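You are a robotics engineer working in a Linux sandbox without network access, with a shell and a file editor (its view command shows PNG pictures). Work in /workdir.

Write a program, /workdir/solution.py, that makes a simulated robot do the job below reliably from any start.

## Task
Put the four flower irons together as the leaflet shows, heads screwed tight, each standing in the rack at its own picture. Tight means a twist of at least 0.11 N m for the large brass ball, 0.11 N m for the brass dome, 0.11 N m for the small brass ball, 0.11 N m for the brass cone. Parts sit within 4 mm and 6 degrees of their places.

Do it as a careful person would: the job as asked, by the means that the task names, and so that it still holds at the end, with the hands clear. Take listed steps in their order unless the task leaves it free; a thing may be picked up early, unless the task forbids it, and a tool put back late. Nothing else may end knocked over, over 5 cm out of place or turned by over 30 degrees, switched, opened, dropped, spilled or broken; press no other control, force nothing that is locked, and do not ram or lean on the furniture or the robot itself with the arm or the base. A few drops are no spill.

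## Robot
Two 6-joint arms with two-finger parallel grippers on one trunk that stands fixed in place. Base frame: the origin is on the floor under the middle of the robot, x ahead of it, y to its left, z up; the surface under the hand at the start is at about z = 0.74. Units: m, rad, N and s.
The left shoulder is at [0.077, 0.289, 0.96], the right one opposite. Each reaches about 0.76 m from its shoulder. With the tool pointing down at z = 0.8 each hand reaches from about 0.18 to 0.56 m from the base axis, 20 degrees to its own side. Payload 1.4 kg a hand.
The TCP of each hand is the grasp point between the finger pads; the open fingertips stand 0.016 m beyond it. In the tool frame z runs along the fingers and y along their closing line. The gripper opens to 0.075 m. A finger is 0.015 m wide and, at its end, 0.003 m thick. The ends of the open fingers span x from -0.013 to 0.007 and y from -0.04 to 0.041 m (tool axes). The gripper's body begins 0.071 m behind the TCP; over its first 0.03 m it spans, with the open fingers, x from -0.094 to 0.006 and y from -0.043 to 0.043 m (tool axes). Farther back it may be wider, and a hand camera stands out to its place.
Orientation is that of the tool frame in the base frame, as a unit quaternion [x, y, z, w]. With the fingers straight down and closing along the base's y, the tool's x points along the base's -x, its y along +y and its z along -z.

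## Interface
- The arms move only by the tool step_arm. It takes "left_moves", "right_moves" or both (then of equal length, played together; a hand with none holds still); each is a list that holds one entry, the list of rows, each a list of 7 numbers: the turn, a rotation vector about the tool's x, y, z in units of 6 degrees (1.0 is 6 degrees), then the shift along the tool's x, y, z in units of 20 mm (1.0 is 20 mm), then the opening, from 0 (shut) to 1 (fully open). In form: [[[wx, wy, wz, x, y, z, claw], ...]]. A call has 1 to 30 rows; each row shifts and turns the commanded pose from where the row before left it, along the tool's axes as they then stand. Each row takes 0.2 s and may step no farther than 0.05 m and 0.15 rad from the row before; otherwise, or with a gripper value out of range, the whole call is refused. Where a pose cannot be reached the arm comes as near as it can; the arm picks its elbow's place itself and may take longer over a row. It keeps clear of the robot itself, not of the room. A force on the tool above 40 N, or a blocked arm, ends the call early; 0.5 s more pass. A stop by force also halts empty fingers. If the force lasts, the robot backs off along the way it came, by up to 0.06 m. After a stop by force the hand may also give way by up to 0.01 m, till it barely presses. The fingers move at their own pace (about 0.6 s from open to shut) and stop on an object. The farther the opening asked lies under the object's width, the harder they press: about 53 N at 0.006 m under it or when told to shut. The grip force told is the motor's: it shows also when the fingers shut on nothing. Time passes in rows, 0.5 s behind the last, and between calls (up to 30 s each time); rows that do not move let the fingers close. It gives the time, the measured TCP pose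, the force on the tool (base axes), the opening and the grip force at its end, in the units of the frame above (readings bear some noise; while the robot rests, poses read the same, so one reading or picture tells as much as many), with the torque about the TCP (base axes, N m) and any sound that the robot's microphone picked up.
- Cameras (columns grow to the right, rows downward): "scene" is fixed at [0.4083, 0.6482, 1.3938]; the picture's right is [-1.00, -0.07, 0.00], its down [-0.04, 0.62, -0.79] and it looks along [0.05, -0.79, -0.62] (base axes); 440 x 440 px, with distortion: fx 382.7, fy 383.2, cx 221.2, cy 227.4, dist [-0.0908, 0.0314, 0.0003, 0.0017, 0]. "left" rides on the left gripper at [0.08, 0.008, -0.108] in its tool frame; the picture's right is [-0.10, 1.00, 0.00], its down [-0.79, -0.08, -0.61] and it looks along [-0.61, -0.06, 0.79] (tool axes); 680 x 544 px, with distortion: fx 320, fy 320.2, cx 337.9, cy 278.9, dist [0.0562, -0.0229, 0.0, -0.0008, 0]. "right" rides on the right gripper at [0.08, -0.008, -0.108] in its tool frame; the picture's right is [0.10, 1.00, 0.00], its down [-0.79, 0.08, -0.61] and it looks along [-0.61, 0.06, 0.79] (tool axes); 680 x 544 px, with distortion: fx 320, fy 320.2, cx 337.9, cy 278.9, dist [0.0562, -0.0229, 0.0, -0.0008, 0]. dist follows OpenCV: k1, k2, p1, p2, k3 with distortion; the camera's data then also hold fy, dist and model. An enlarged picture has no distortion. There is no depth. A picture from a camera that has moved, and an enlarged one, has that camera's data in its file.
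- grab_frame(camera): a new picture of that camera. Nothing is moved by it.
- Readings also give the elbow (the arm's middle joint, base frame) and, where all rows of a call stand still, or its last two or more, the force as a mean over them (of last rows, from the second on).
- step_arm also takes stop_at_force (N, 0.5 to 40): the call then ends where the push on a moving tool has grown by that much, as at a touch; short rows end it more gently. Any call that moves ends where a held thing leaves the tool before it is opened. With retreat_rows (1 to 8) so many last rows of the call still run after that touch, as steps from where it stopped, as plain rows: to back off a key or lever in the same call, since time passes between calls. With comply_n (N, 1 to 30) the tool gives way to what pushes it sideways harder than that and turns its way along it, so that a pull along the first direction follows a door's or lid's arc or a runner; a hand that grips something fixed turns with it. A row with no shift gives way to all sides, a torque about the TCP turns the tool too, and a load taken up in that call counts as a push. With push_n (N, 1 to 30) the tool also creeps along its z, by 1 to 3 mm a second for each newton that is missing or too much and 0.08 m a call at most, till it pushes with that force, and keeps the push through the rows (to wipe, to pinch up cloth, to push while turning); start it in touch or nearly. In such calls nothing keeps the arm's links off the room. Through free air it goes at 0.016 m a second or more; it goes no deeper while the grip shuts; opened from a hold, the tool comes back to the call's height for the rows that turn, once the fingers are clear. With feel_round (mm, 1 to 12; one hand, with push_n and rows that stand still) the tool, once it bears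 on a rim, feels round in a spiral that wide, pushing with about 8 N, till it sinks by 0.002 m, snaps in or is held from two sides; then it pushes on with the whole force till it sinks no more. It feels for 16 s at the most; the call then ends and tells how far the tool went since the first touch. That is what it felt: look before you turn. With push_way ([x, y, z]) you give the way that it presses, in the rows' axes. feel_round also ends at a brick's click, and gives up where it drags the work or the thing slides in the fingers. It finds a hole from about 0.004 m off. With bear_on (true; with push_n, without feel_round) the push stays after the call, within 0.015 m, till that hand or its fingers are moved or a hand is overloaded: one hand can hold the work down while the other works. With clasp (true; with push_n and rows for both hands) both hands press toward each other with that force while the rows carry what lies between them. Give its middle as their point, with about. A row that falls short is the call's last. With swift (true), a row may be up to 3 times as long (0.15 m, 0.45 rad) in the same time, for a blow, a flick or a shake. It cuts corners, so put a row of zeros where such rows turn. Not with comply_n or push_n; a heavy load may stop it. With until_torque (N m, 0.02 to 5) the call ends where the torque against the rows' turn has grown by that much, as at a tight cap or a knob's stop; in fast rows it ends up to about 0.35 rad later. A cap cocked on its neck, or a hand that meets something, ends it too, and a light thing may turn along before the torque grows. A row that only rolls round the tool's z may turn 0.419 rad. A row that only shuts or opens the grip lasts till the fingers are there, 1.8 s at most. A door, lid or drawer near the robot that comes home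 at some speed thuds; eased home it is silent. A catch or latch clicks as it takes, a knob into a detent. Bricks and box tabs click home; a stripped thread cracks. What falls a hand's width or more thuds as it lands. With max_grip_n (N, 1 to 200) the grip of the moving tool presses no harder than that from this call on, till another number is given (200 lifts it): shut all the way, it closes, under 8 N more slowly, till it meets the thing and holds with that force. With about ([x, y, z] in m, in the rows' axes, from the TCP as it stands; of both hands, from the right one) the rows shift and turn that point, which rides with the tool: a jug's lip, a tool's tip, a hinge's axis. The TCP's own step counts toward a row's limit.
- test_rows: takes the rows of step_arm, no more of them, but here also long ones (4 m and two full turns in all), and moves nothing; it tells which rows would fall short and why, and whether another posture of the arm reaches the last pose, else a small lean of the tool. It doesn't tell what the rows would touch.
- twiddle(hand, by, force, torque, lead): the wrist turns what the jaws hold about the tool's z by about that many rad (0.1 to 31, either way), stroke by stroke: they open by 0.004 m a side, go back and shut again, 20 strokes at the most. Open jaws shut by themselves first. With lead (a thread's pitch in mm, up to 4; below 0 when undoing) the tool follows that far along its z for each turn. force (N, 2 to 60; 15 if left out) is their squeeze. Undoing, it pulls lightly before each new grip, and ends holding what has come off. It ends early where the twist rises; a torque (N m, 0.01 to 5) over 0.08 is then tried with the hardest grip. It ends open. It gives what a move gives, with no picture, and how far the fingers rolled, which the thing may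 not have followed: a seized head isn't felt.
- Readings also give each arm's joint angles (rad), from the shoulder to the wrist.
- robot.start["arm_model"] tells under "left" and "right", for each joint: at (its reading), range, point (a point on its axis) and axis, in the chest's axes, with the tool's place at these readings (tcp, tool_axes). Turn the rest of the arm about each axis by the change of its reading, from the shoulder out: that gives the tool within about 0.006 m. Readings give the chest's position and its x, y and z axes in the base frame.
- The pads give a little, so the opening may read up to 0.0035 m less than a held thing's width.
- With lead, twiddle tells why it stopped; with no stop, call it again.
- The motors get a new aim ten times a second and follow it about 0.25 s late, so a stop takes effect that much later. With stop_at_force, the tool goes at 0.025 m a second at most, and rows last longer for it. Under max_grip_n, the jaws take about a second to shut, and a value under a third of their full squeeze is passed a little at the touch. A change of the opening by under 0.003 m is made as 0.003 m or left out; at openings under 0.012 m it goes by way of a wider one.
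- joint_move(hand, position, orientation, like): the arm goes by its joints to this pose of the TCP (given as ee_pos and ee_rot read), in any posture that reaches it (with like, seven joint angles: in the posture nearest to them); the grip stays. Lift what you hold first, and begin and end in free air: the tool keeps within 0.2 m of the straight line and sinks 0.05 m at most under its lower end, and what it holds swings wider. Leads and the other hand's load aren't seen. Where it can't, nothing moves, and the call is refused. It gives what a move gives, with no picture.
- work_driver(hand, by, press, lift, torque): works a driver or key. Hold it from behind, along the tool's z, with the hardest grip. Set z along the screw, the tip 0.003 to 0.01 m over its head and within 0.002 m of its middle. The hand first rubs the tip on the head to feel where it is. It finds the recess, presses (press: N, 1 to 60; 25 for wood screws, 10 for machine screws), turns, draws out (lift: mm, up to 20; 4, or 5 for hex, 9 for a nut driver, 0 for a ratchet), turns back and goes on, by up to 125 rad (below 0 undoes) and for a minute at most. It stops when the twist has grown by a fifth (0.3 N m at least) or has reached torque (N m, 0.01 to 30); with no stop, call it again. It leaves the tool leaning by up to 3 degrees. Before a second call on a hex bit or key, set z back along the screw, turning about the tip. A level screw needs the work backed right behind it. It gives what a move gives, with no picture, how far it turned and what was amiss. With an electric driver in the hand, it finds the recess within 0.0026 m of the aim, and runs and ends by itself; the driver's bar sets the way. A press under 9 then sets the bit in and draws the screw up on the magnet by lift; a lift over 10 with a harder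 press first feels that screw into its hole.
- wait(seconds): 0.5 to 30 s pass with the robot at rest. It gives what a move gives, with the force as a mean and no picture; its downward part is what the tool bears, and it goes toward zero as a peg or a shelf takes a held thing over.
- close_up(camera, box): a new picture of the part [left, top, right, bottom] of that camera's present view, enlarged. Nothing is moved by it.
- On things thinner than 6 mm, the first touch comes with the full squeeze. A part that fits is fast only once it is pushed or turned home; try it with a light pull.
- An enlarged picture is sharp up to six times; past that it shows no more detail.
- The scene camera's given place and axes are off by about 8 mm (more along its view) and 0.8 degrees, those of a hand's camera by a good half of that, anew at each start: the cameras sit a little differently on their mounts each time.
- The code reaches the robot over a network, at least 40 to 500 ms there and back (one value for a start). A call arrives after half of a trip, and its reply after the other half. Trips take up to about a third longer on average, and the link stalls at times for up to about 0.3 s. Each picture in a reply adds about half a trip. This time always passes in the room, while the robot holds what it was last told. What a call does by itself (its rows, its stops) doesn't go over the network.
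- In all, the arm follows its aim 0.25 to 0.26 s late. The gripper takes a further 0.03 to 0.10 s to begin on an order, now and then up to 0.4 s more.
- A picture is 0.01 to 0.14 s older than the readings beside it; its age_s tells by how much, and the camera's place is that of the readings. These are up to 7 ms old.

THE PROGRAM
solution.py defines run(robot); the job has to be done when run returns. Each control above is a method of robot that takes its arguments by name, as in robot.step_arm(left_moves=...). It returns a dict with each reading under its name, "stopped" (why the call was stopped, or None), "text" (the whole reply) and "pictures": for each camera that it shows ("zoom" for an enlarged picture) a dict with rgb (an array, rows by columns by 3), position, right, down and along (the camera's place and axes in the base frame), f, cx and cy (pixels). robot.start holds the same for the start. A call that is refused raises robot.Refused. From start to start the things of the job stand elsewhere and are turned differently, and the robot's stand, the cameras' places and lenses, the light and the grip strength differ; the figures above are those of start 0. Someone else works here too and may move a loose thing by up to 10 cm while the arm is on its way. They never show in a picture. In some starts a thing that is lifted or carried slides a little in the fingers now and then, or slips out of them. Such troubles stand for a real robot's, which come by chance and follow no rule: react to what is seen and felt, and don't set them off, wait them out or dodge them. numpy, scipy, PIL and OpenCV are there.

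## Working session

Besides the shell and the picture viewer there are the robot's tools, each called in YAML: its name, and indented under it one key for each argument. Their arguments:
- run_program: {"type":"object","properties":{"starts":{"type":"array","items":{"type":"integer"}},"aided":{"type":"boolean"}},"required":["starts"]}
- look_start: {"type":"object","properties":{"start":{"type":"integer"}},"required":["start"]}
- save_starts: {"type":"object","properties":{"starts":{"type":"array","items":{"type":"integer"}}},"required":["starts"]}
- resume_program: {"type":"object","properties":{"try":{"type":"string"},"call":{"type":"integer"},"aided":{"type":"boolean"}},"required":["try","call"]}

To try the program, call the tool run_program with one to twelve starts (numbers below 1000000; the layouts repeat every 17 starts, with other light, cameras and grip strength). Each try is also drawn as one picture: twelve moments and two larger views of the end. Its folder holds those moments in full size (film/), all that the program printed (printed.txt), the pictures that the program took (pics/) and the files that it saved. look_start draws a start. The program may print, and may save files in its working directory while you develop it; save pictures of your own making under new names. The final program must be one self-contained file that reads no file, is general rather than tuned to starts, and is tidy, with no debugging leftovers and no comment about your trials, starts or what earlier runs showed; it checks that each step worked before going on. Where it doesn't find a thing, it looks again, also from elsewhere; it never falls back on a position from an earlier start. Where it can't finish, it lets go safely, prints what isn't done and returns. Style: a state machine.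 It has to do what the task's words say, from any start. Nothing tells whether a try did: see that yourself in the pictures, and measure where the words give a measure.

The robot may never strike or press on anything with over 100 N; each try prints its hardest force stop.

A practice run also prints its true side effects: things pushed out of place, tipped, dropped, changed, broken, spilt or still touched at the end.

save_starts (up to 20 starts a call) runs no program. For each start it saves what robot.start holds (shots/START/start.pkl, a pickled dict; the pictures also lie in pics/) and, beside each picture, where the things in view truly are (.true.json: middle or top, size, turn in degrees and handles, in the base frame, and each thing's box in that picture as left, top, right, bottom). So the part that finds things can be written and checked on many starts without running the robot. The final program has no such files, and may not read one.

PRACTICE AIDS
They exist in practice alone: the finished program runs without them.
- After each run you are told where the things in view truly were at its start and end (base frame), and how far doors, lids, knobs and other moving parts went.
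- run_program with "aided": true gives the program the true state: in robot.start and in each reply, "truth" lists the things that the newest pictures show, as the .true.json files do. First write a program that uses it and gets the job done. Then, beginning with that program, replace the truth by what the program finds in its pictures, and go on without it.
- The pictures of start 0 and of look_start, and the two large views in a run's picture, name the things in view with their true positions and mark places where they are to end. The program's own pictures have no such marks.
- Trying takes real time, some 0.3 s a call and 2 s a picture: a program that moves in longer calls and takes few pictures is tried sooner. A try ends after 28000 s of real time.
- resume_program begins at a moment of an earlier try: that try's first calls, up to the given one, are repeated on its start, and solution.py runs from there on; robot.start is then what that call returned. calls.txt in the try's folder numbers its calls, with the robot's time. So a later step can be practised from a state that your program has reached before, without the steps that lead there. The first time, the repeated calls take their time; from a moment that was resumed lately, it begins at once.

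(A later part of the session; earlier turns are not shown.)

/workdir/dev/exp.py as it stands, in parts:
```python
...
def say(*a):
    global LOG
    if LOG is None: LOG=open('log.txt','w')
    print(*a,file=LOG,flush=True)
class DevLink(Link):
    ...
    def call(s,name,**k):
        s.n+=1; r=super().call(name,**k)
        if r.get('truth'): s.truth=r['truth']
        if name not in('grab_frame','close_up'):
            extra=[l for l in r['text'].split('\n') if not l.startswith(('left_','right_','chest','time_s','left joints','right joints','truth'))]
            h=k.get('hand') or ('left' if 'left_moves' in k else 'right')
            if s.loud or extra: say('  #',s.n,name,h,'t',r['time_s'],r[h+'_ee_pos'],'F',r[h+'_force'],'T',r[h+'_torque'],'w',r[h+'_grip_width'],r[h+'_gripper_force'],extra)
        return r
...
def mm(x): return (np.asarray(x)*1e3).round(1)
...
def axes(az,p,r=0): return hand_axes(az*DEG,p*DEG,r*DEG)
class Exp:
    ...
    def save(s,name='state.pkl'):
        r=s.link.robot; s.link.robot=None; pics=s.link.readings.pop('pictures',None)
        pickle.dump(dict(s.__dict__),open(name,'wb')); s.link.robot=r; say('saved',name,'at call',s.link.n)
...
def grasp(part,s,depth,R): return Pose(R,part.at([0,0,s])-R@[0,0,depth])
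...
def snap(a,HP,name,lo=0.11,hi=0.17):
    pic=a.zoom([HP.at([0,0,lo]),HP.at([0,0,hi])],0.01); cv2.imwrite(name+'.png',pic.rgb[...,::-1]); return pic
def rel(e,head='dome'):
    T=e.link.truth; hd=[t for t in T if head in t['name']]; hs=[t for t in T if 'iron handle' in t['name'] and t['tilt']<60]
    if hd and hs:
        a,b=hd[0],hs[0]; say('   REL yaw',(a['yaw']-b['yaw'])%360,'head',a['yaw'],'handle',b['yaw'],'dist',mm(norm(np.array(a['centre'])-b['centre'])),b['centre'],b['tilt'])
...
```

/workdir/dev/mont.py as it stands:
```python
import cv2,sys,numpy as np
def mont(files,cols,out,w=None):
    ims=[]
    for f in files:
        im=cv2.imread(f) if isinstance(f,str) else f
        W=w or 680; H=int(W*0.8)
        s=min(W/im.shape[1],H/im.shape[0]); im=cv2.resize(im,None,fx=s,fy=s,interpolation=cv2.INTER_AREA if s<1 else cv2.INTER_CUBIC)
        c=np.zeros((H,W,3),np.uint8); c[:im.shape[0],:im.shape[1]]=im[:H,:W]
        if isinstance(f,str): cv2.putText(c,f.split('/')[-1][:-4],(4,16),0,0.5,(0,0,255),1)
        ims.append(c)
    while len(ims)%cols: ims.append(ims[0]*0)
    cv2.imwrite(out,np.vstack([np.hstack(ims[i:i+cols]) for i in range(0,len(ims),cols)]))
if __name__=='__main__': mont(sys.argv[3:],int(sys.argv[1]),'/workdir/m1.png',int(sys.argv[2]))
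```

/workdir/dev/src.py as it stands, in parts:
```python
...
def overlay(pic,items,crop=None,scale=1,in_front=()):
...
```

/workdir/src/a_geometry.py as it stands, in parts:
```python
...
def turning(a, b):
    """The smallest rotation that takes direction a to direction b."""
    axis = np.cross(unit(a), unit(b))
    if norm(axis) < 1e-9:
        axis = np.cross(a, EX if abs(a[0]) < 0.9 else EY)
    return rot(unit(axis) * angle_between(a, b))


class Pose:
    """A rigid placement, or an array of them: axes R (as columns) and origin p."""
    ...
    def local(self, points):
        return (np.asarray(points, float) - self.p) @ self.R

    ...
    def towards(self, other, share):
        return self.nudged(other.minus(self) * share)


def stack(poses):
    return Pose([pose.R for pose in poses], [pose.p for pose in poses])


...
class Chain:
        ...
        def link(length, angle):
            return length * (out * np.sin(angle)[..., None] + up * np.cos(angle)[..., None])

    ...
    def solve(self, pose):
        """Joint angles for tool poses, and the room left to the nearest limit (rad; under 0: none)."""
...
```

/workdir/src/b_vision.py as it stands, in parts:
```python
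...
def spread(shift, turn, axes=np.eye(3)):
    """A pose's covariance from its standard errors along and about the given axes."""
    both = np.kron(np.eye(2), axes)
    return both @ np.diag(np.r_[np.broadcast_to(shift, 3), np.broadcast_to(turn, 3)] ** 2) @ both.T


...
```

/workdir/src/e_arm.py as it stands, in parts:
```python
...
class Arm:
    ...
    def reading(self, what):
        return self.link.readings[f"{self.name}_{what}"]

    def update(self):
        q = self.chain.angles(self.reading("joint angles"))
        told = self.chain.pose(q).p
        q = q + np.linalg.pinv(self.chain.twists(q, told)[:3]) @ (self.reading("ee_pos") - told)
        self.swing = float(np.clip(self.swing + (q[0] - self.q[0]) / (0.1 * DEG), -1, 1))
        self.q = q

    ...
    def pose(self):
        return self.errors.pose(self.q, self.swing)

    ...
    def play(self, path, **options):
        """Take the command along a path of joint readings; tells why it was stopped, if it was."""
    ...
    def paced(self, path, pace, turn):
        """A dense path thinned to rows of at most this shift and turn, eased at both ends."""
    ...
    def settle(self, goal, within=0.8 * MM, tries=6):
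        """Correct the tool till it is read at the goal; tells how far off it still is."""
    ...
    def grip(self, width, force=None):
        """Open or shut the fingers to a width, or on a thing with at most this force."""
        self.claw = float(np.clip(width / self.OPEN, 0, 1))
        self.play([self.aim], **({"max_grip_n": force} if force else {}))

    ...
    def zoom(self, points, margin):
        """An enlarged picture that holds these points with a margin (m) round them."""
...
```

```bash
cd /workdir; cut -c1-200 runs/018_start5/log.txt; python3 dev/mont.py 5 240 runs/018_start5/z*.png
```

```text
  # 147 step_arm left t 191.6 [0.3306, 0.0568, 0.9485] F [-2.1, 0.2, 0.3] T [-0.03, -0.05, 0.0] w 0.029 12.1 []
  # 148 step_arm left t 195.0 [0.332, 0.0572, 0.9466] F [2.3, 2.3, 0.5] T [-0.22, 0.17, 0.16] w 0.029 12.3 []
  # 149 step_arm left t 196.1 [0.3345, 0.06, 0.9467] F [-0.2, 2.8, -0.9] T [-0.13, 0.05, 0.12] w 0.0377 0.0 []
   REL yaw 90.0 head -19.0 handle -109.0 dist 83.0 [0.337, 0.064, 0.852] 1
  # 151 step_arm left t 199.7 [0.3275, 0.0596, 0.949] F [-3.7, 2.0, -2.2] T [-0.08, -0.04, -0.05] w 0.038 0.1 []
  # 152 step_arm left t 200.7 [0.3294, 0.0602, 0.9522] F [1.4, -2.7, 0.5] T [0.04, 0.0, 0.08] w 0.038 0.1 []
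  # 153 step_arm left t 201.7 [0.3309, 0.0576, 0.9497] F [0.9, -0.4, 0.1] T [-0.06, -0.02, 0.01] w 0.038 0.0 []
  # 154 step_arm left t 203.1 [0.3315, 0.0572, 0.9497] F [-0.6, 0.7, 0.3] T [0.02, 0.0, 0.01] w 0.029 14.4 []
  # 155 step_arm left t 206.6 [0.3289, 0.0604, 0.9474] F [-7.5, 6.2, 0.6] T [-0.11, -0.02, 0.11] w 0.029 14.5 []
  # 156 step_arm left t 207.6 [0.3313, 0.0621, 0.9477] F [-0.9, 2.9, -0.5] T [-0.04, 0.02, 0.03] w 0.038 0.1 []
   REL yaw 3.0 head -106.0 handle -109.0 dist 83.0 [0.337, 0.064, 0.852] 1
  # 158 step_arm left t 211.2 [0.3229, 0.0595, 0.9521] F [4.2, -3.3, 2.2] T [0.01, 0.07, -0.14] w 0.0382 1.3 []
  # 159 step_arm left t 212.8 [0.3326, 0.0581, 0.9497] F [-1.9, -0.3, 1.5] T [0.03, 0.03, 0.04] w 0.038 0.0 []
  # 160 step_arm left t 213.8 [0.3314, 0.0573, 0.9502] F [0.5, -0.5, -0.4] T [0.06, 0.01, 0.04] w 0.038 0.1 []
  # 161 step_arm left t 215.4 [0.3317, 0.057, 0.9507] F [-2.0, 1.6, 0.3] T [0.04, 0.02, -0.01] w 0.0285 13.9 []
  # 162 step_arm left t 218.9 [0.3304, 0.0675, 0.9479] F [3.4, 1.0, 0.6] T [-0.05, 0.15, 0.1] w 0.0283 11.6 []
  # 163 step_arm left t 219.9 [0.3289, 0.0635, 0.9486] F [0.0, 3.4, 0.1] T [0.03, 0.06, 0.02] w 0.0382 0.2 []
   REL yaw 258.0 head 152.0 handle -106.0 dist 82.4 [0.34, 0.063, 0.853] 6
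  # 165 step_arm left t 223.5 [0.3259, 0.0565, 0.9525] F [2.7, -2.9, 1.7] T [0.07, -0.02, -0.08] w 0.0382 0.4 []
  # 166 step_arm left t 224.7 [0.3283, 0.0563, 0.9514] F [3.6, -2.4, 1.8] T [-0.02, 0.13, -0.05] w 0.0382 0.3 []
  # 167 step_arm left t 225.5 [0.3296, 0.0575, 0.9507] F [-1.9, 2.1, 0.0] T [-0.04, 0.02, -0.01] w 0.0382 0.0 []
  # 168 step_arm left t 226.9 [0.3324, 0.0569, 0.9501] F [-2.7, 1.1, -0.2] T [-0.05, 0.0, 0.02] w 0.0283 12.4 []
  # 169 step_arm left t 230.4 [0.3289, 0.0679, 0.949] F [3.1, 2.8, 0.6] T [0.07, -0.01, 0.09] w 0.0269 10.3 []
  # 170 step_arm left t 231.4 [0.3304, 0.0623, 0.948] F [1.4, 1.1, 1.2] T [0.06, 0.07, 0.03] w 0.038 0.2 []
   REL yaw 187.0 head 81.0 handle -106.0 dist 82.5 [0.339, 0.062, 0.852] 6
  # 172 step_arm left t 235.0 [0.3262, 0.0564, 0.9528] F [2.7, -2.7, 1.4] T [-0.02, 0.01, -0.06] w 0.038 0.0 []
  # 173 step_arm left t 236.2 [0.3294, 0.0572, 0.9507] F [-2.8, 2.4, 0.2] T [-0.07, 0.06, 0.01] w 0.038 0.3 []
  # 174 step_arm left t 237.1 [0.329, 0.0567, 0.9509] F [-0.9, 1.2, -1.3] T [-0.07, 0.08, 0.0] w 0.038 0.2 []
saved state_3.pkl at call 174
  # 175 step_arm left t 238.5 [0.3317, 0.0557, 0.9506] F [-1.2, 0.8, 0.2] T [-0.04, -0.05, 0.06] w 0.0278 11.3 []
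  # 176 step_arm left t 241.9 [0.3275, 0.0686, 0.9502] F [-2.5, 5.1, -1.0] T [0.06, -0.03, 0.1] w 0.0255 8.8 []
  # 177 step_arm left t 242.9 [0.3264, 0.0645, 0.9488] F [-1.1, 3.1, 0.6] T [0.0, 0.08, 0.05] w 0.0377 1.0 []
   REL yaw 96.0 head -10.0 handle -106.0 dist 82.4 [0.339, 0.062, 0.851] 6
  # 179 step_arm left t 246.5 [0.3232, 0.057, 0.9527] F [3.0, -1.4, 0.1] T [-0.11, 0.0, -0.24] w 0.038 2.2 []
  # 180 step_arm left t 248.2 [0.33, 0.0556, 0.9518] F [-0.5, 0.2, -0.2] T [0.0, 0.06, -0.04] w 0.0375 0.1 []
  # 181 step_arm left t 249.2 [0.3297, 0.0582, 0.9498] F [-2.0, 0.7, -0.2] T [-0.04, 0.0, 0.0] w 0.0375 0.0 []
  # 182 step_arm left t 250.6 [0.332, 0.0565, 0.9502] F [0.6, -1.3, 1.0] T [-0.07, -0.06, 0.01] w 0.0281 12.6 []
  # 183 step_arm left t 254.5 [0.3288, 0.0673, 0.9494] F [0.5, 1.1, 0.8] T [0.1, 0.02, 0.04] w 0.026 10.2 []
  # 184 step_arm left t 255.5 [0.3298, 0.0617, 0.9485] F [-0.7, 1.5, 0.6] T [0.07, -0.04, 0.07] w 0.0382 0.6 []
   REL yaw 23.0 head -83.0 handle -106.0 dist 81.5 [0.339, 0.061, 0.851] 6
  # 186 step_arm left t 259.1 [0.3253, 0.0566, 0.9526] F [2.1, -3.0, -0.3] T [-0.01, 0.01, -0.09] w 0.0382 1.0 []
  # 187 step_arm left t 260.4 [0.3301, 0.0578, 0.9512] F [1.1, -2.9, 0.0] T [-0.01, 0.06, -0.03] w 0.038 0.3 []
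  # 188 step_arm left t 261.2 [0.3304, 0.0576, 0.9507] F [2.9, -3.7, 0.3] T [0.02, 0.05, 0.08] w 0.038 0.1 []
  # 189 step_arm left t 262.6 [0.3335, 0.0571, 0.9504] F [0.5, -0.4, 1.1] T [0.07, -0.05, -0.02] w 0.0281 11.5 []
  # 190 step_arm left t 266.5 [0.3288, 0.0673, 0.9502] F [0.5, 2.5, 0.4] T [0.08, 0.07, 0.08] w 0.026 9.7 []
  # 191 step_arm left t 267.5 [0.3269, 0.0631, 0.9501] F [-1.2, 2.5, 0.1] T [0.01, 0.0, 0.05] w 0.038 0.1 []
   REL yaw 294.0 head -172.0 handle -106.0 dist 81.6 [0.338, 0.061, 0.851] 6
  # 193 step_arm left t 271.1 [0.3242, 0.0556, 0.9536] F [4.0, -2.4, 0.0] T [-0.09, -0.02, -0.09] w 0.0382 0.6 []
  # 194 step_arm left t 272.4 [0.33, 0.0579, 0.9514] F [-0.1, 0.3, 0.1] T [-0.04, 0.05, -0.02] w 0.038 0.1 []
  # 195 step_arm left t 273.2 [0.3309, 0.0568, 0.9514] F [-1.5, 1.2, -0.1] T [-0.04, 0.04, -0.01] w 0.038 0.1 []
  # 196 step_arm left t 274.8 [0.3331, 0.0562, 0.9514] F [-0.6, 1.9, 0.1] T [-0.06, -0.02, 0.03] w 0.0281 13.3 []
  # 197 step_arm left t 278.2 [0.3296, 0.0664, 0.9494] F [-2.3, 5.0, 0.0] T [0.03, -0.05, 0.06] w 0.0271 9.2 []
  # 198 step_arm left t 279.2 [0.3292, 0.0617, 0.9492] F [0.8, 2.0, 0.6] T [0.01, 0.03, 0.05] w 0.0384 0.8 []
   REL yaw 216.0 head 110.0 handle -106.0 dist 81.5 [0.339, 0.061, 0.851] 6
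  # 200 step_arm left t 282.9 [0.3257, 0.0564, 0.9535] F [3.2, -2.9, 1.3] T [0.06, 0.01, -0.09] w 0.0382 0.1 []
  # 201 step_arm left t 284.1 [0.3288, 0.0573, 0.9521] F [-0.6, -0.1, -0.5] T [-0.07, 0.09, -0.05] w 0.0382 0.6 []
  # 202 step_arm left t 285.1 [0.3309, 0.0575, 0.9505] F [0.4, -0.7, 0.7] T [-0.04, 0.05, -0.02] w 0.0382 0.0 []
saved state_7.pkl at call 202
  # 203 step_arm left t 286.5 [0.3332, 0.0566, 0.9498] F [-1.5, 0.6, 0.2] T [-0.07, -0.11, 0.0] w 0.0285 13.2 []
  # 204 step_arm left t 290.0 [0.3279, 0.0676, 0.9494] F [-4.1, 6.7, -1.3] T [0.04, -0.02, 0.12] w 0.0258 8.1 []
  # 205 step_arm left t 291.0 [0.3269, 0.0633, 0.9493] F [-0.8, 2.4, 1.2] T [0.05, 0.05, 0.06] w 0.0375 0.1 []
   REL yaw 130.0 head 24.0 handle -106.0 dist 81.5 [0.339, 0.061, 0.851] 6
  # 207 step_arm left t 294.6 [0.3243, 0.0566, 0.9528] F [3.4, -1.7, 1.5] T [-0.1, 0.05, -0.18] w 0.038 1.6 []
  # 208 step_arm left t 295.8 [0.3298, 0.0569, 0.9501] F [-3.6, 2.8, -1.2] T [-0.02, 0.05, -0.03] w 0.0377 0.0 []
  # 209 step_arm left t 296.7 [0.3307, 0.0576, 0.9517] F [1.3, -1.6, 1.2] T [0.02, 0.03, 0.02] w 0.0377 0.1 []
  # 210 step_arm left t 298.3 [0.3322, 0.0561, 0.9519] F [0.7, -0.6, 0.4] T [-0.04, -0.01, -0.01] w 0.0269 11.4 []
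  # 211 step_arm left t 301.0 [0.3195, 0.0562, 0.9549] F [0.5, -0.1, 0.4] T [-0.03, 0.06, 0.01] w 0.0 11.0 ['stopped in row 5 (left hand): the held thing left the tool; the commanded pose is now the m
  # 212 step_arm left t 302.1 [0.3208, 0.0552, 0.954] F [0.8, -0.8, 0.7] T [-0.02, 0.06, 0.0] w 0.038 0.1 []
   REL yaw 127.0 head 22.0 handle -105.0 dist 81.0 [0.334, 0.058, 0.842] 9
  # 214 step_arm left t 304.9 [0.3297, 0.0594, 0.9541] F [3.2, 0.9, 0.8] T [0.13, 0.02, -0.07] w 0.038 0.1 ['left hand out of reach, approached as far as the arm can: row 10 (row 10: joint 6 at its en
  # 215 step_arm left t 309.3 [0.3262, 0.0472, 0.953] F [-1.5, 1.2, -1.1] T [0.02, -0.03, -0.02] w 0.038 0.0 []
  # 216 step_arm left t 310.9 [0.3287, 0.0495, 0.952] F [-0.6, 0.6, -3.0] T [0.0, 0.03, 0.03] w 0.038 0.1 []
  # 217 step_arm left t 313.7 [0.3292, 0.0486, 0.9533] F [0.1, 0.3, 0.2] T [-0.01, 0.01, 0.03] w 0.0 11.0 []
  # 218 step_arm left t 318.0 [0.3246, 0.0622, 0.9498] F [2.7, -1.8, 0.5] T [0.03, 0.03, 0.04] w 0.0 10.8 []
  # 219 step_arm left t 319.4 [0.3239, 0.0641, 0.9499] F [0.0, 0.3, 0.7] T [0.02, 0.01, 0.04] w 0.038 0.1 []
   REL yaw 143.0 head 38.0 handle -105.0 dist 80.7 [0.331, 0.056, 0.838] 12
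  # 221 step_arm left t 321.0 [0.3292, 0.0669, 0.9471] F [1.2, -0.8, 1.8] T [-0.01, 0.02, -0.02] w 0.038 0.0 ['left hand out of reach, approached as far as the arm can: row 4 (row 4: the arm would mee
  # 222 step_arm left t 323.2 [0.3254, 0.0642, 0.9489] F [-1.5, 1.6, -0.2] T [0.0, -0.02, -0.01] w 0.038 0.0 ['left hand out of reach, approached as far as the arm can: row 8 (row 8: the arm would mee
  # 223 step_arm left t 324.2 [0.3254, 0.0642, 0.9489] F [-0.9, 2.2, 0.0] T [0.03, -0.03, -0.03] w 0.038 0.0 ['left hand out of reach, approached as far as the arm can: row 2 (row 2: the arm would mee
  # 224 step_arm left t 325.0 [0.3254, 0.0641, 0.9489] F [-1.4, 1.8, -0.6] T [0.02, -0.02, -0.03] w 0.038 0.1 ['left hand out of reach, approached as far as the arm can: row 1 (row 1: the arm would me
  # 225 step_arm left t 331.6 [0.3243, 0.0643, 0.949] F [2.2, -2.5, 2.1] T [0.08, 0.04, -0.03] w 0.038 0.1 []
  # 226 step_arm left t 338.3 [0.2994, 0.0805, 0.9388] F [4.4, 0.4, 1.5] T [-0.1, 0.05, 0.0] w 0.0375 0.2 []
  # 227 step_arm left t 342.9 [0.2827, 0.0859, 0.9288] F [6.7, 1.1, 2.8] T [-0.08, 0.01, 0.07] w 0.0377 0.0 []
  # 228 step_arm left t 345.5 [0.2504, 0.0867, 0.9225] F [0.6, -0.3, -0.6] T [0.0, -0.02, -0.03] w 0.0 41.5 []
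```

View /workdir/m1.png

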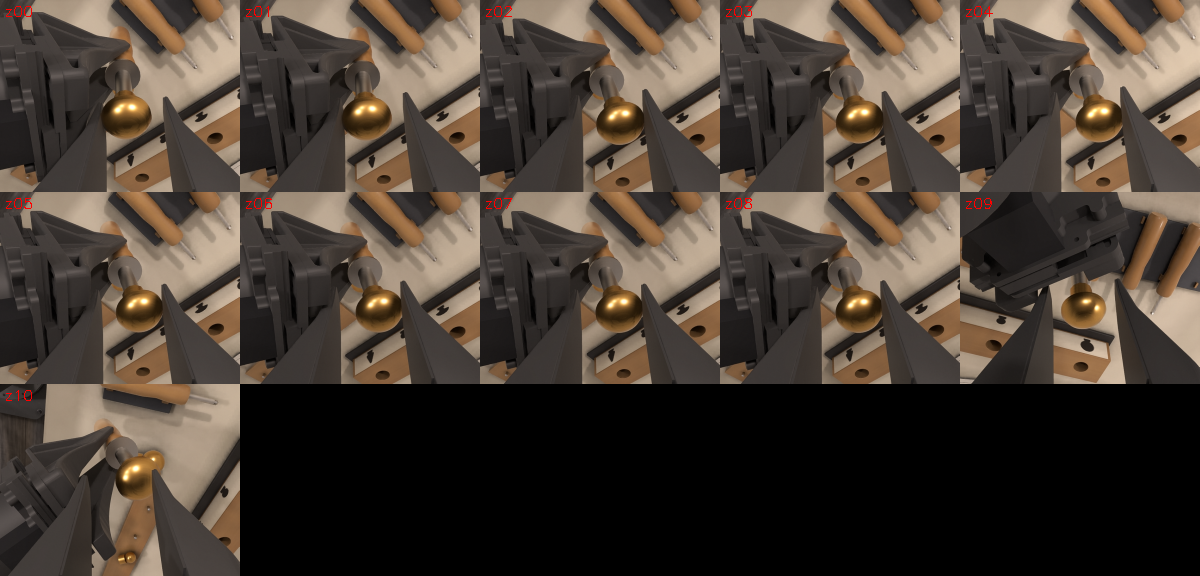

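```bash
cd /workdir; cat > solution.py <<'EOF'
import sys; sys.path.insert(0,'/workdir/dev')
from exp import *
def run(robot):
    e=Exp(robot,'/workdir/runs/016_start5/state.pkl'); a=e.arms['left']; r=e.arms['right']
    HD=e.HD; P=HD@Pose(p=[0,0,-0.1375])
    def top(HD,psi,up=0): R=turning(UP,HD.axis)@axes(40+psi,0); return grasp(HD,0.0193+up,0.008,R)
    for k in range(9):
        rep=e.link.call('twiddle',hand='left',by=6.28,force=12,torque=0.16,lead=0.8); a.update(); r.update(); say(a.q/DEG, 'w', a.width); say(rep['text'].split('\n')[0]) ; say([ (k,v) for k,v in rep.items() if k not in ('text','truth','pictures') and not k.startswith(('left_','right_','chest'))])
        snap(a,P,'z%02d'%k,0.08); rel(e)
EOF
```

```text
(no output)
```

resume_program:
  try: "016_start5"
  call: 146
  aided: true

```text
start 5: the program ran to its end; ended at 308 s after 18 calls; force stops 0; side effects: iron handle0 is still touched; picture: runs/019_start5/film.png
truly, at the start (base frame, m): iron rack middle [0.546, 0.019, 0.764], turned -96.0 degrees; iron handle middle [0.379, 0.261, 0.757], turned -90.0 degrees; heat guard middle [0.322, -0.009, 0.757], turned -101.0 degrees; iron handle middle [0.379, 0.206, 0.757], turned -90.0 degrees; heat guard middle [0.306, -0.152, 0.757], turned -71.0 degrees; iron handle middle [0.379, 0.154, 0.757], turned -90.0 degrees; heat guard middle [0.328, -0.265, 0.757], turned 95.0 degrees; iron handle middle [0.379, 0.099, 0.757], turned -90.0 degrees; heat guard middle [0.264, -0.038, 0.757], turned 162.0 degrees; large brass ball middle [0.393, 0.008, 0.754], turned -175.0 degrees; brass dome middle [0.299, -0.096, 0.755], turned 32.0 degrees; small brass ball middle [0.41, -0.18, 0.757], turned -146.0 degrees; brass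 cone middle [0.586, -0.216, 0.749], turned 179.0 degrees; handle rest middle [0.358, 0.18, 0.745], turned -90.0 degrees; peg board middle [0.409, -0.163, 0.748], turned -94.0 degrees; stem sleeve middle [0.314, 0.4, 0.759], turned -90.0 degrees
truly, at the end (base frame, m): iron rack middle [0.546, 0.019, 0.764], turned -96.0 degrees; iron handle middle [0.315, 0.04, 0.809], turned -106.0 degrees; heat guard middle [0.323, 0.052, 0.854], turned -71.0 degrees; iron handle middle [0.379, 0.206, 0.757], turned -90.0 degrees; heat guard middle [0.306, -0.152, 0.757], turned -71.0 degrees; iron handle middle [0.379, 0.154, 0.757], turned -90.0 degrees; iron handle middle [0.379, 0.099, 0.757], turned -90.0 degrees; heat guard middle [0.264, -0.038, 0.757], turned 162.0 degrees; large brass ball middle [0.393, 0.008, 0.754], turned -175.0 degrees; brass dome middle [0.328, 0.06, 0.889], turned 1.0 degrees; small brass ball middle [0.41, -0.18, 0.757], turned -146.0 degrees; brass cone middle [0.586, -0.216, 0.749], turned 179.0 degrees; handle rest middle [0.358, 0.18, 0.745], turned -90.0 degrees; peg board middle [0.409, -0.163, 0.748], turned -94.0 degrees; stem sleeve middle [0.314, 0.4, 0.759], turned -90.0 degrees; flower heart middle [0.314, 0.45, 0.756], turned -90.0 degrees
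```

```bash
cd /workdir; d=$(ls -d runs/* | tail -1); cut -c1-600 $d/log.txt; python3 dev/mont.py 5 240 $d/z*.png
```

```text
  # 147 twiddle left t 208.3 [0.3365, 0.06, 0.9489] F [0.2, 0.7, 0.4] T [-0.07, 0.08, 0.03] w 0.0446 0.0 ['fingers rolled: 1.065', 'strokes: 2', 'stopped: the twist at the wrist rose to the torque asked for']
[-39.2954  27.2448  77.2754  71.509    1.9902  -6.588 ] w 0.0446
time_s: 208.3
[('stopped', 'the twist at the wrist rose to the torque asked for'), ('time_s', 208.3), ('fingers rolled', 1.065), ('strokes', 2)]
   REL yaw 116.0 head 8.0 handle -108.0 dist 83.1 [0.337, 0.064, 0.852] 2
  # 149 twiddle left t 291.7 [0.3519, 0.0816, 0.9074] F [-0.6, 0.4, 0.7] T [-0.01, -0.02, -0.03] w 0.0 0.0 ['fingers rolled: 0.175', 'strokes: 2', 'stopped: the grip shut on nothing']
[-41.3012  24.0866  91.2783  61.6227   2.9042  57.0055] w 0.0
time_s: 291.7
[('stopped', 'the grip shut on nothing'), ('time_s', 291.7), ('fingers rolled', 0.175), ('strokes', 2)]
   REL yaw 107.0 head 1.0 handle -106.0 dist 83.5 [0.315, 0.04, 0.809] 17
  # 151 twiddle left t 294.1 [0.3519, 0.0815, 0.9075] F [1.3, 0.9, 0.6] T [0.01, -0.02, 0.0] w 0.0 0.1 ['fingers rolled: 0.0', 'strokes: 0', 'stopped: the jaws are shut, and hold nothing']
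[-41.3112  24.0758  91.2693  61.6215   2.9079  57.0051] w 0.0
time_s: 294.1
[('stopped', 'the jaws are shut, and hold nothing'), ('time_s', 294.1), ('fingers rolled', 0.0), ('strokes', 0)]
   REL yaw 107.0 head 1.0 handle -106.0 dist 83.5 [0.315, 0.04, 0.809] 17
  # 153 twiddle left t 296.4 [0.3519, 0.0815, 0.9075] F [-0.3, 0.1, 0.0] T [-0.02, 0.0, -0.06] w 0.0 0.1 ['fingers rolled: 0.0', 'strokes: 0', 'stopped: the jaws are shut, and hold nothing']
[-41.3112  24.0758  91.2693  61.6215   2.9079  57.0051] w 0.0
time_s: 296.4
[('stopped', 'the jaws are shut, and hold nothing'), ('time_s', 296.4), ('fingers rolled', 0.0), ('strokes', 0)]
   REL yaw 107.0 head 1.0 handle -106.0 dist 83.5 [0.315, 0.04, 0.809] 17
  # 155 twiddle left t 298.7 [0.3519, 0.0815, 0.9075] F [0.2, 0.4, -0.6] T [-0.01, -0.02, 0.04] w 0.0 0.1 ['fingers rolled: 0.0', 'strokes: 0', 'stopped: the jaws are shut, and hold nothing']
[-41.3112  24.0758  91.2693  61.6215   2.9079  57.0051] w 0.0
time_s: 298.7
[('stopped', 'the jaws are shut, and hold nothing'), ('time_s', 298.7), ('fingers rolled', 0.0), ('strokes', 0)]
   REL yaw 107.0 head 1.0 handle -106.0 dist 83.5 [0.315, 0.04, 0.809] 17
  # 157 twiddle left t 301.0 [0.3519, 0.0815, 0.9075] F [-0.7, 0.4, -0.4] T [0.0, -0.02, -0.02] w 0.0 0.0 ['fingers rolled: 0.0', 'strokes: 0', 'stopped: the jaws are shut, and hold nothing']
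[-41.3112  24.0758  91.2693  61.6215   2.9079  57.0051] w 0.0
time_s: 301.0
[('stopped', 'the jaws are shut, and hold nothing'), ('time_s', 301.0), ('fingers rolled', 0.0), ('strokes', 0)]
   REL yaw 107.0 head 1.0 handle -106.0 dist 83.5 [0.315, 0.04, 0.809] 17
  # 159 twiddle left t 303.3 [0.3519, 0.0815, 0.9075] F [-0.9, 0.3, -1.0] T [-0.01, -0.02, -0.01] w 0.0 0.1 ['fingers rolled: 0.0', 'strokes: 0', 'stopped: the jaws are shut, and hold nothing']
[-41.3112  24.0758  91.2693  61.6215   2.9079  57.0051] w 0.0
time_s: 303.3
[('stopped', 'the jaws are shut, and hold nothing'), ('time_s', 303.3), ('fingers rolled', 0.0), ('strokes', 0)]
   REL yaw 107.0 head 1.0 handle -106.0 dist 83.5 [0.315, 0.04, 0.809] 17
  # 161 twiddle left t 305.6 [0.3519, 0.0814, 0.9075] F [-0.4, 0.4, 0.3] T [-0.02, -0.04, 0.01] w 0.0 0.1 ['fingers rolled: 0.0', 'strokes: 0', 'stopped: the jaws are shut, and hold nothing']
[-41.321   24.0792  91.2634  61.6136   2.9125  57.0056] w 0.0
time_s: 305.6
[('stopped', 'the jaws are shut, and hold nothing'), ('time_s', 305.6), ('fingers rolled', 0.0), ('strokes', 0)]
   REL yaw 107.0 head 1.0 handle -106.0 dist 83.5 [0.315, 0.04, 0.809] 17
  # 163 twiddle left t 307.9 [0.3519, 0.0814, 0.9075] F [-0.3, 0.7, 0.0] T [-0.01, -0.03, -0.05] w 0.0 0.1 ['fingers rolled: 0.0', 'strokes: 0', 'stopped: the jaws are shut, and hold nothing']
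[-41.321   24.0792  91.2634  61.6136   2.9125  57.0056] w 0.0
time_s: 307.9
[('stopped', 'the jaws are shut, and hold nothing'), ('time_s', 307.9), ('fingers rolled', 0.0), ('strokes', 0)]
   REL yaw 107.0 head 1.0 handle -106.0 dist 83.5 [0.315, 0.04, 0.809] 17
```

View /workdir/m1.png

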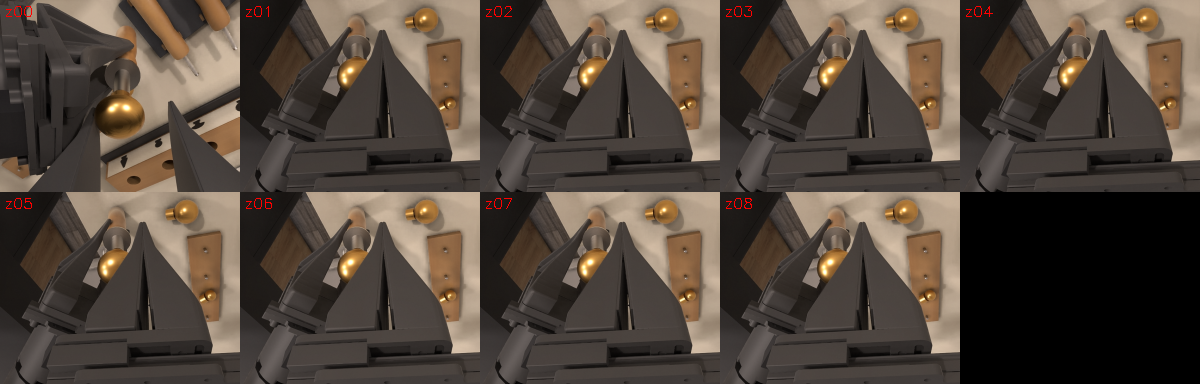

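```bash
cd /workdir; cat >> dev/exp.py <<'EOF'
def stroke2(a,frames,step=0.13,**k):
    path,room=a.errors.solve(stack(frames)); 
    if room.min()<0: say('stroke room',room.min())
    slack=a.slack.copy(); out=[a.aim]
    for d,q in zip(np.diff(path,axis=0),path[1:]):
        slack=np.clip(slack+2*d,-a.BAND,a.BAND); out.append(q+slack)
    return a.play(a.paced(np.array(out),0.02,step),**k)
EOF
cat > solution.py <<'EOF'
import sys; sys.path.insert(0,'/workdir/dev')
from exp import *
def run(robot):
    e=Exp(robot,'/workdir/runs/016_start5/state.pkl'); a=e.arms['left']; r=e.arms['right']
    HD=N=e.HD; P=HD@Pose(p=[0,0,-0.1375]); e.link.loud=False
    def top(HD,psi,up=0): R=turning(UP,HD.axis)@axes(40+psi,0); return grasp(HD,0.0193+up,0.006,R)
    def arcs(A,B,p0,p1): return [top(A.towards(B,s),p0+(p1-p0)*s) for s in np.linspace(0,1,30)]
    def rd(): return a.reading('force'),a.reading('torque'),a.width,a.reading('gripper_force'),'holder',r.reading('force'),r.reading('torque')
    def see(HD,tag):
        pic=a.zoom(HD.at([[0,0,-0.05],[0,0,0.03]]),0.02); F=fit(DOME,HD,spread(2.5*MM,0.3*DEG),[pic]); cv2.imwrite(tag+'.png',overlay(pic,[(DOME,F.pose)]))
        say('  ',tag,'sup %.2f'%F.support,'vs nominal',mm(F.pose.p-N.p),'in tool',mm(a.pose.local(F.pose.at([0,0,0.0193])))); return Pose(N.R,F.pose.p)
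    P0,P1=45,-75
    a.grip(0.05); stroke2(a,arcs(HD,HD,10,P0))
    for k in range(22):
        say('--',k); HD=see(HD,'a%02d'%k); a.settle(top(HD,P0),1.0*MM,2)
        a.grip(0,12); say('   grip',mm(a.pose.p-top(HD,P0).p),*rd())
        M=Pose(N.R,np.r_[N.p[:2],HD.p[2]]); stroke2(a,arcs(HD,M,P0,P1)); say('   end ',mm(a.pose.p-top(M,P1).p),*rd())
        a.grip(0.05); see(HD,'b%02d'%k); rel(e); stroke2(a,arcs(M,M,P1,P0))
        if k%4==3: e.save('state_%d.pkl'%k)
EOF
```

```text
(no output)
```

resume_program:
  try: "016_start5"
  call: 146
  aided: true

```text
start 5: the program crashed; ended at 561 s after 149 calls; force stops 0; side effects: iron handle0 is still touched; picture: runs/020_start5/film.png
truly, at the start (base frame, m): iron rack middle [0.546, 0.019, 0.764], turned -96.0 degrees; iron handle middle [0.379, 0.261, 0.757], turned -90.0 degrees; heat guard middle [0.322, -0.009, 0.757], turned -101.0 degrees; iron handle middle [0.379, 0.206, 0.757], turned -90.0 degrees; heat guard middle [0.306, -0.152, 0.757], turned -71.0 degrees; iron handle middle [0.379, 0.154, 0.757], turned -90.0 degrees; heat guard middle [0.328, -0.265, 0.757], turned 95.0 degrees; iron handle middle [0.379, 0.099, 0.757], turned -90.0 degrees; heat guard middle [0.264, -0.038, 0.757], turned 162.0 degrees; large brass ball middle [0.393, 0.008, 0.754], turned -175.0 degrees; brass dome middle [0.299, -0.096, 0.755], turned 32.0 degrees; small brass ball middle [0.41, -0.18, 0.757], turned -146.0 degrees; brass cone middle [0.586, -0.216, 0.749], turned 179.0 degrees; handle rest middle [0.358, 0.18, 0.745], turned -90.0 degrees; peg board middle [0.409, -0.163, 0.748], turned -94.0 degrees; stem sleeve middle [0.314, 0.4, 0.759], turned -90.0 degrees
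truly, at the end (base frame, m): iron rack middle [0.546, 0.019, 0.764], turned -96.0 degrees; iron handle middle [0.336, 0.065, 0.848], turned -106.0 degrees; heat guard middle [0.35, 0.077, 0.891], turned -72.0 degrees; iron handle middle [0.379, 0.206, 0.757], turned -90.0 degrees; heat guard middle [0.306, -0.152, 0.757], turned -71.0 degrees; iron handle middle [0.379, 0.154, 0.757], turned -90.0 degrees; heat guard middle [0.328, -0.265, 0.757], turned 95.0 degrees; iron handle middle [0.379, 0.099, 0.757], turned -90.0 degrees; heat guard middle [0.264, -0.038, 0.757], turned 162.0 degrees; large brass ball middle [0.393, 0.008, 0.754], turned -175.0 degrees; brass dome middle [0.36, 0.086, 0.924], turned -177.0 degrees; brass cone middle [0.586, -0.216, 0.749], turned 179.0 degrees; handle rest middle [0.358, 0.18, 0.745], turned -90.0 degrees; peg board middle [0.409, -0.163, 0.748], turned -94.0 degrees; stem sleeve middle [0.314, 0.4, 0.759], turned -90.0 degrees; flower heart middle [0.314, 0.45, 0.756], turned -90.0 degrees
Traceback (most recent call last):
  File "solution.py", line 17, in run
    M=Pose(N.R,np.r_[N.p[:2],HD.p[2]]); stroke2(a,arcs(HD,M,P0,P1)); say('   end ',mm(a.pose.p-top(M,P1).p),*rd())
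                                        ~~~~~~~^^^^^^^^^^^^^^^^^^^^
  File "/workdir/dev/exp.py", line 198, in stroke2
    return a.play(a.paced(np.array(out),0.02,step),**k)
           ~~~~~~^^^^^^^^^^^^^^^^^^^^^^^^^^^^^^^^^^^^^^
  File "/workdir/src/e_arm.py", line 57, in play
    reply = self.link.call("step_arm", **{f"{self.name}_moves": [rows[first:first + 30].tolist()]}, **options)
  File "/workdir/dev/exp.py", line 11, in call
    s.n+=1; r=super().call(name,**k)
              ~~~~~~~~~~~~^^^^^^^^^^
  File "/workdir/src/e_arm.py", line 12, in call
    reply = getattr(self.robot, name)(**arguments)
Refused: row 1 steps farther than a row can; nothing moved
```

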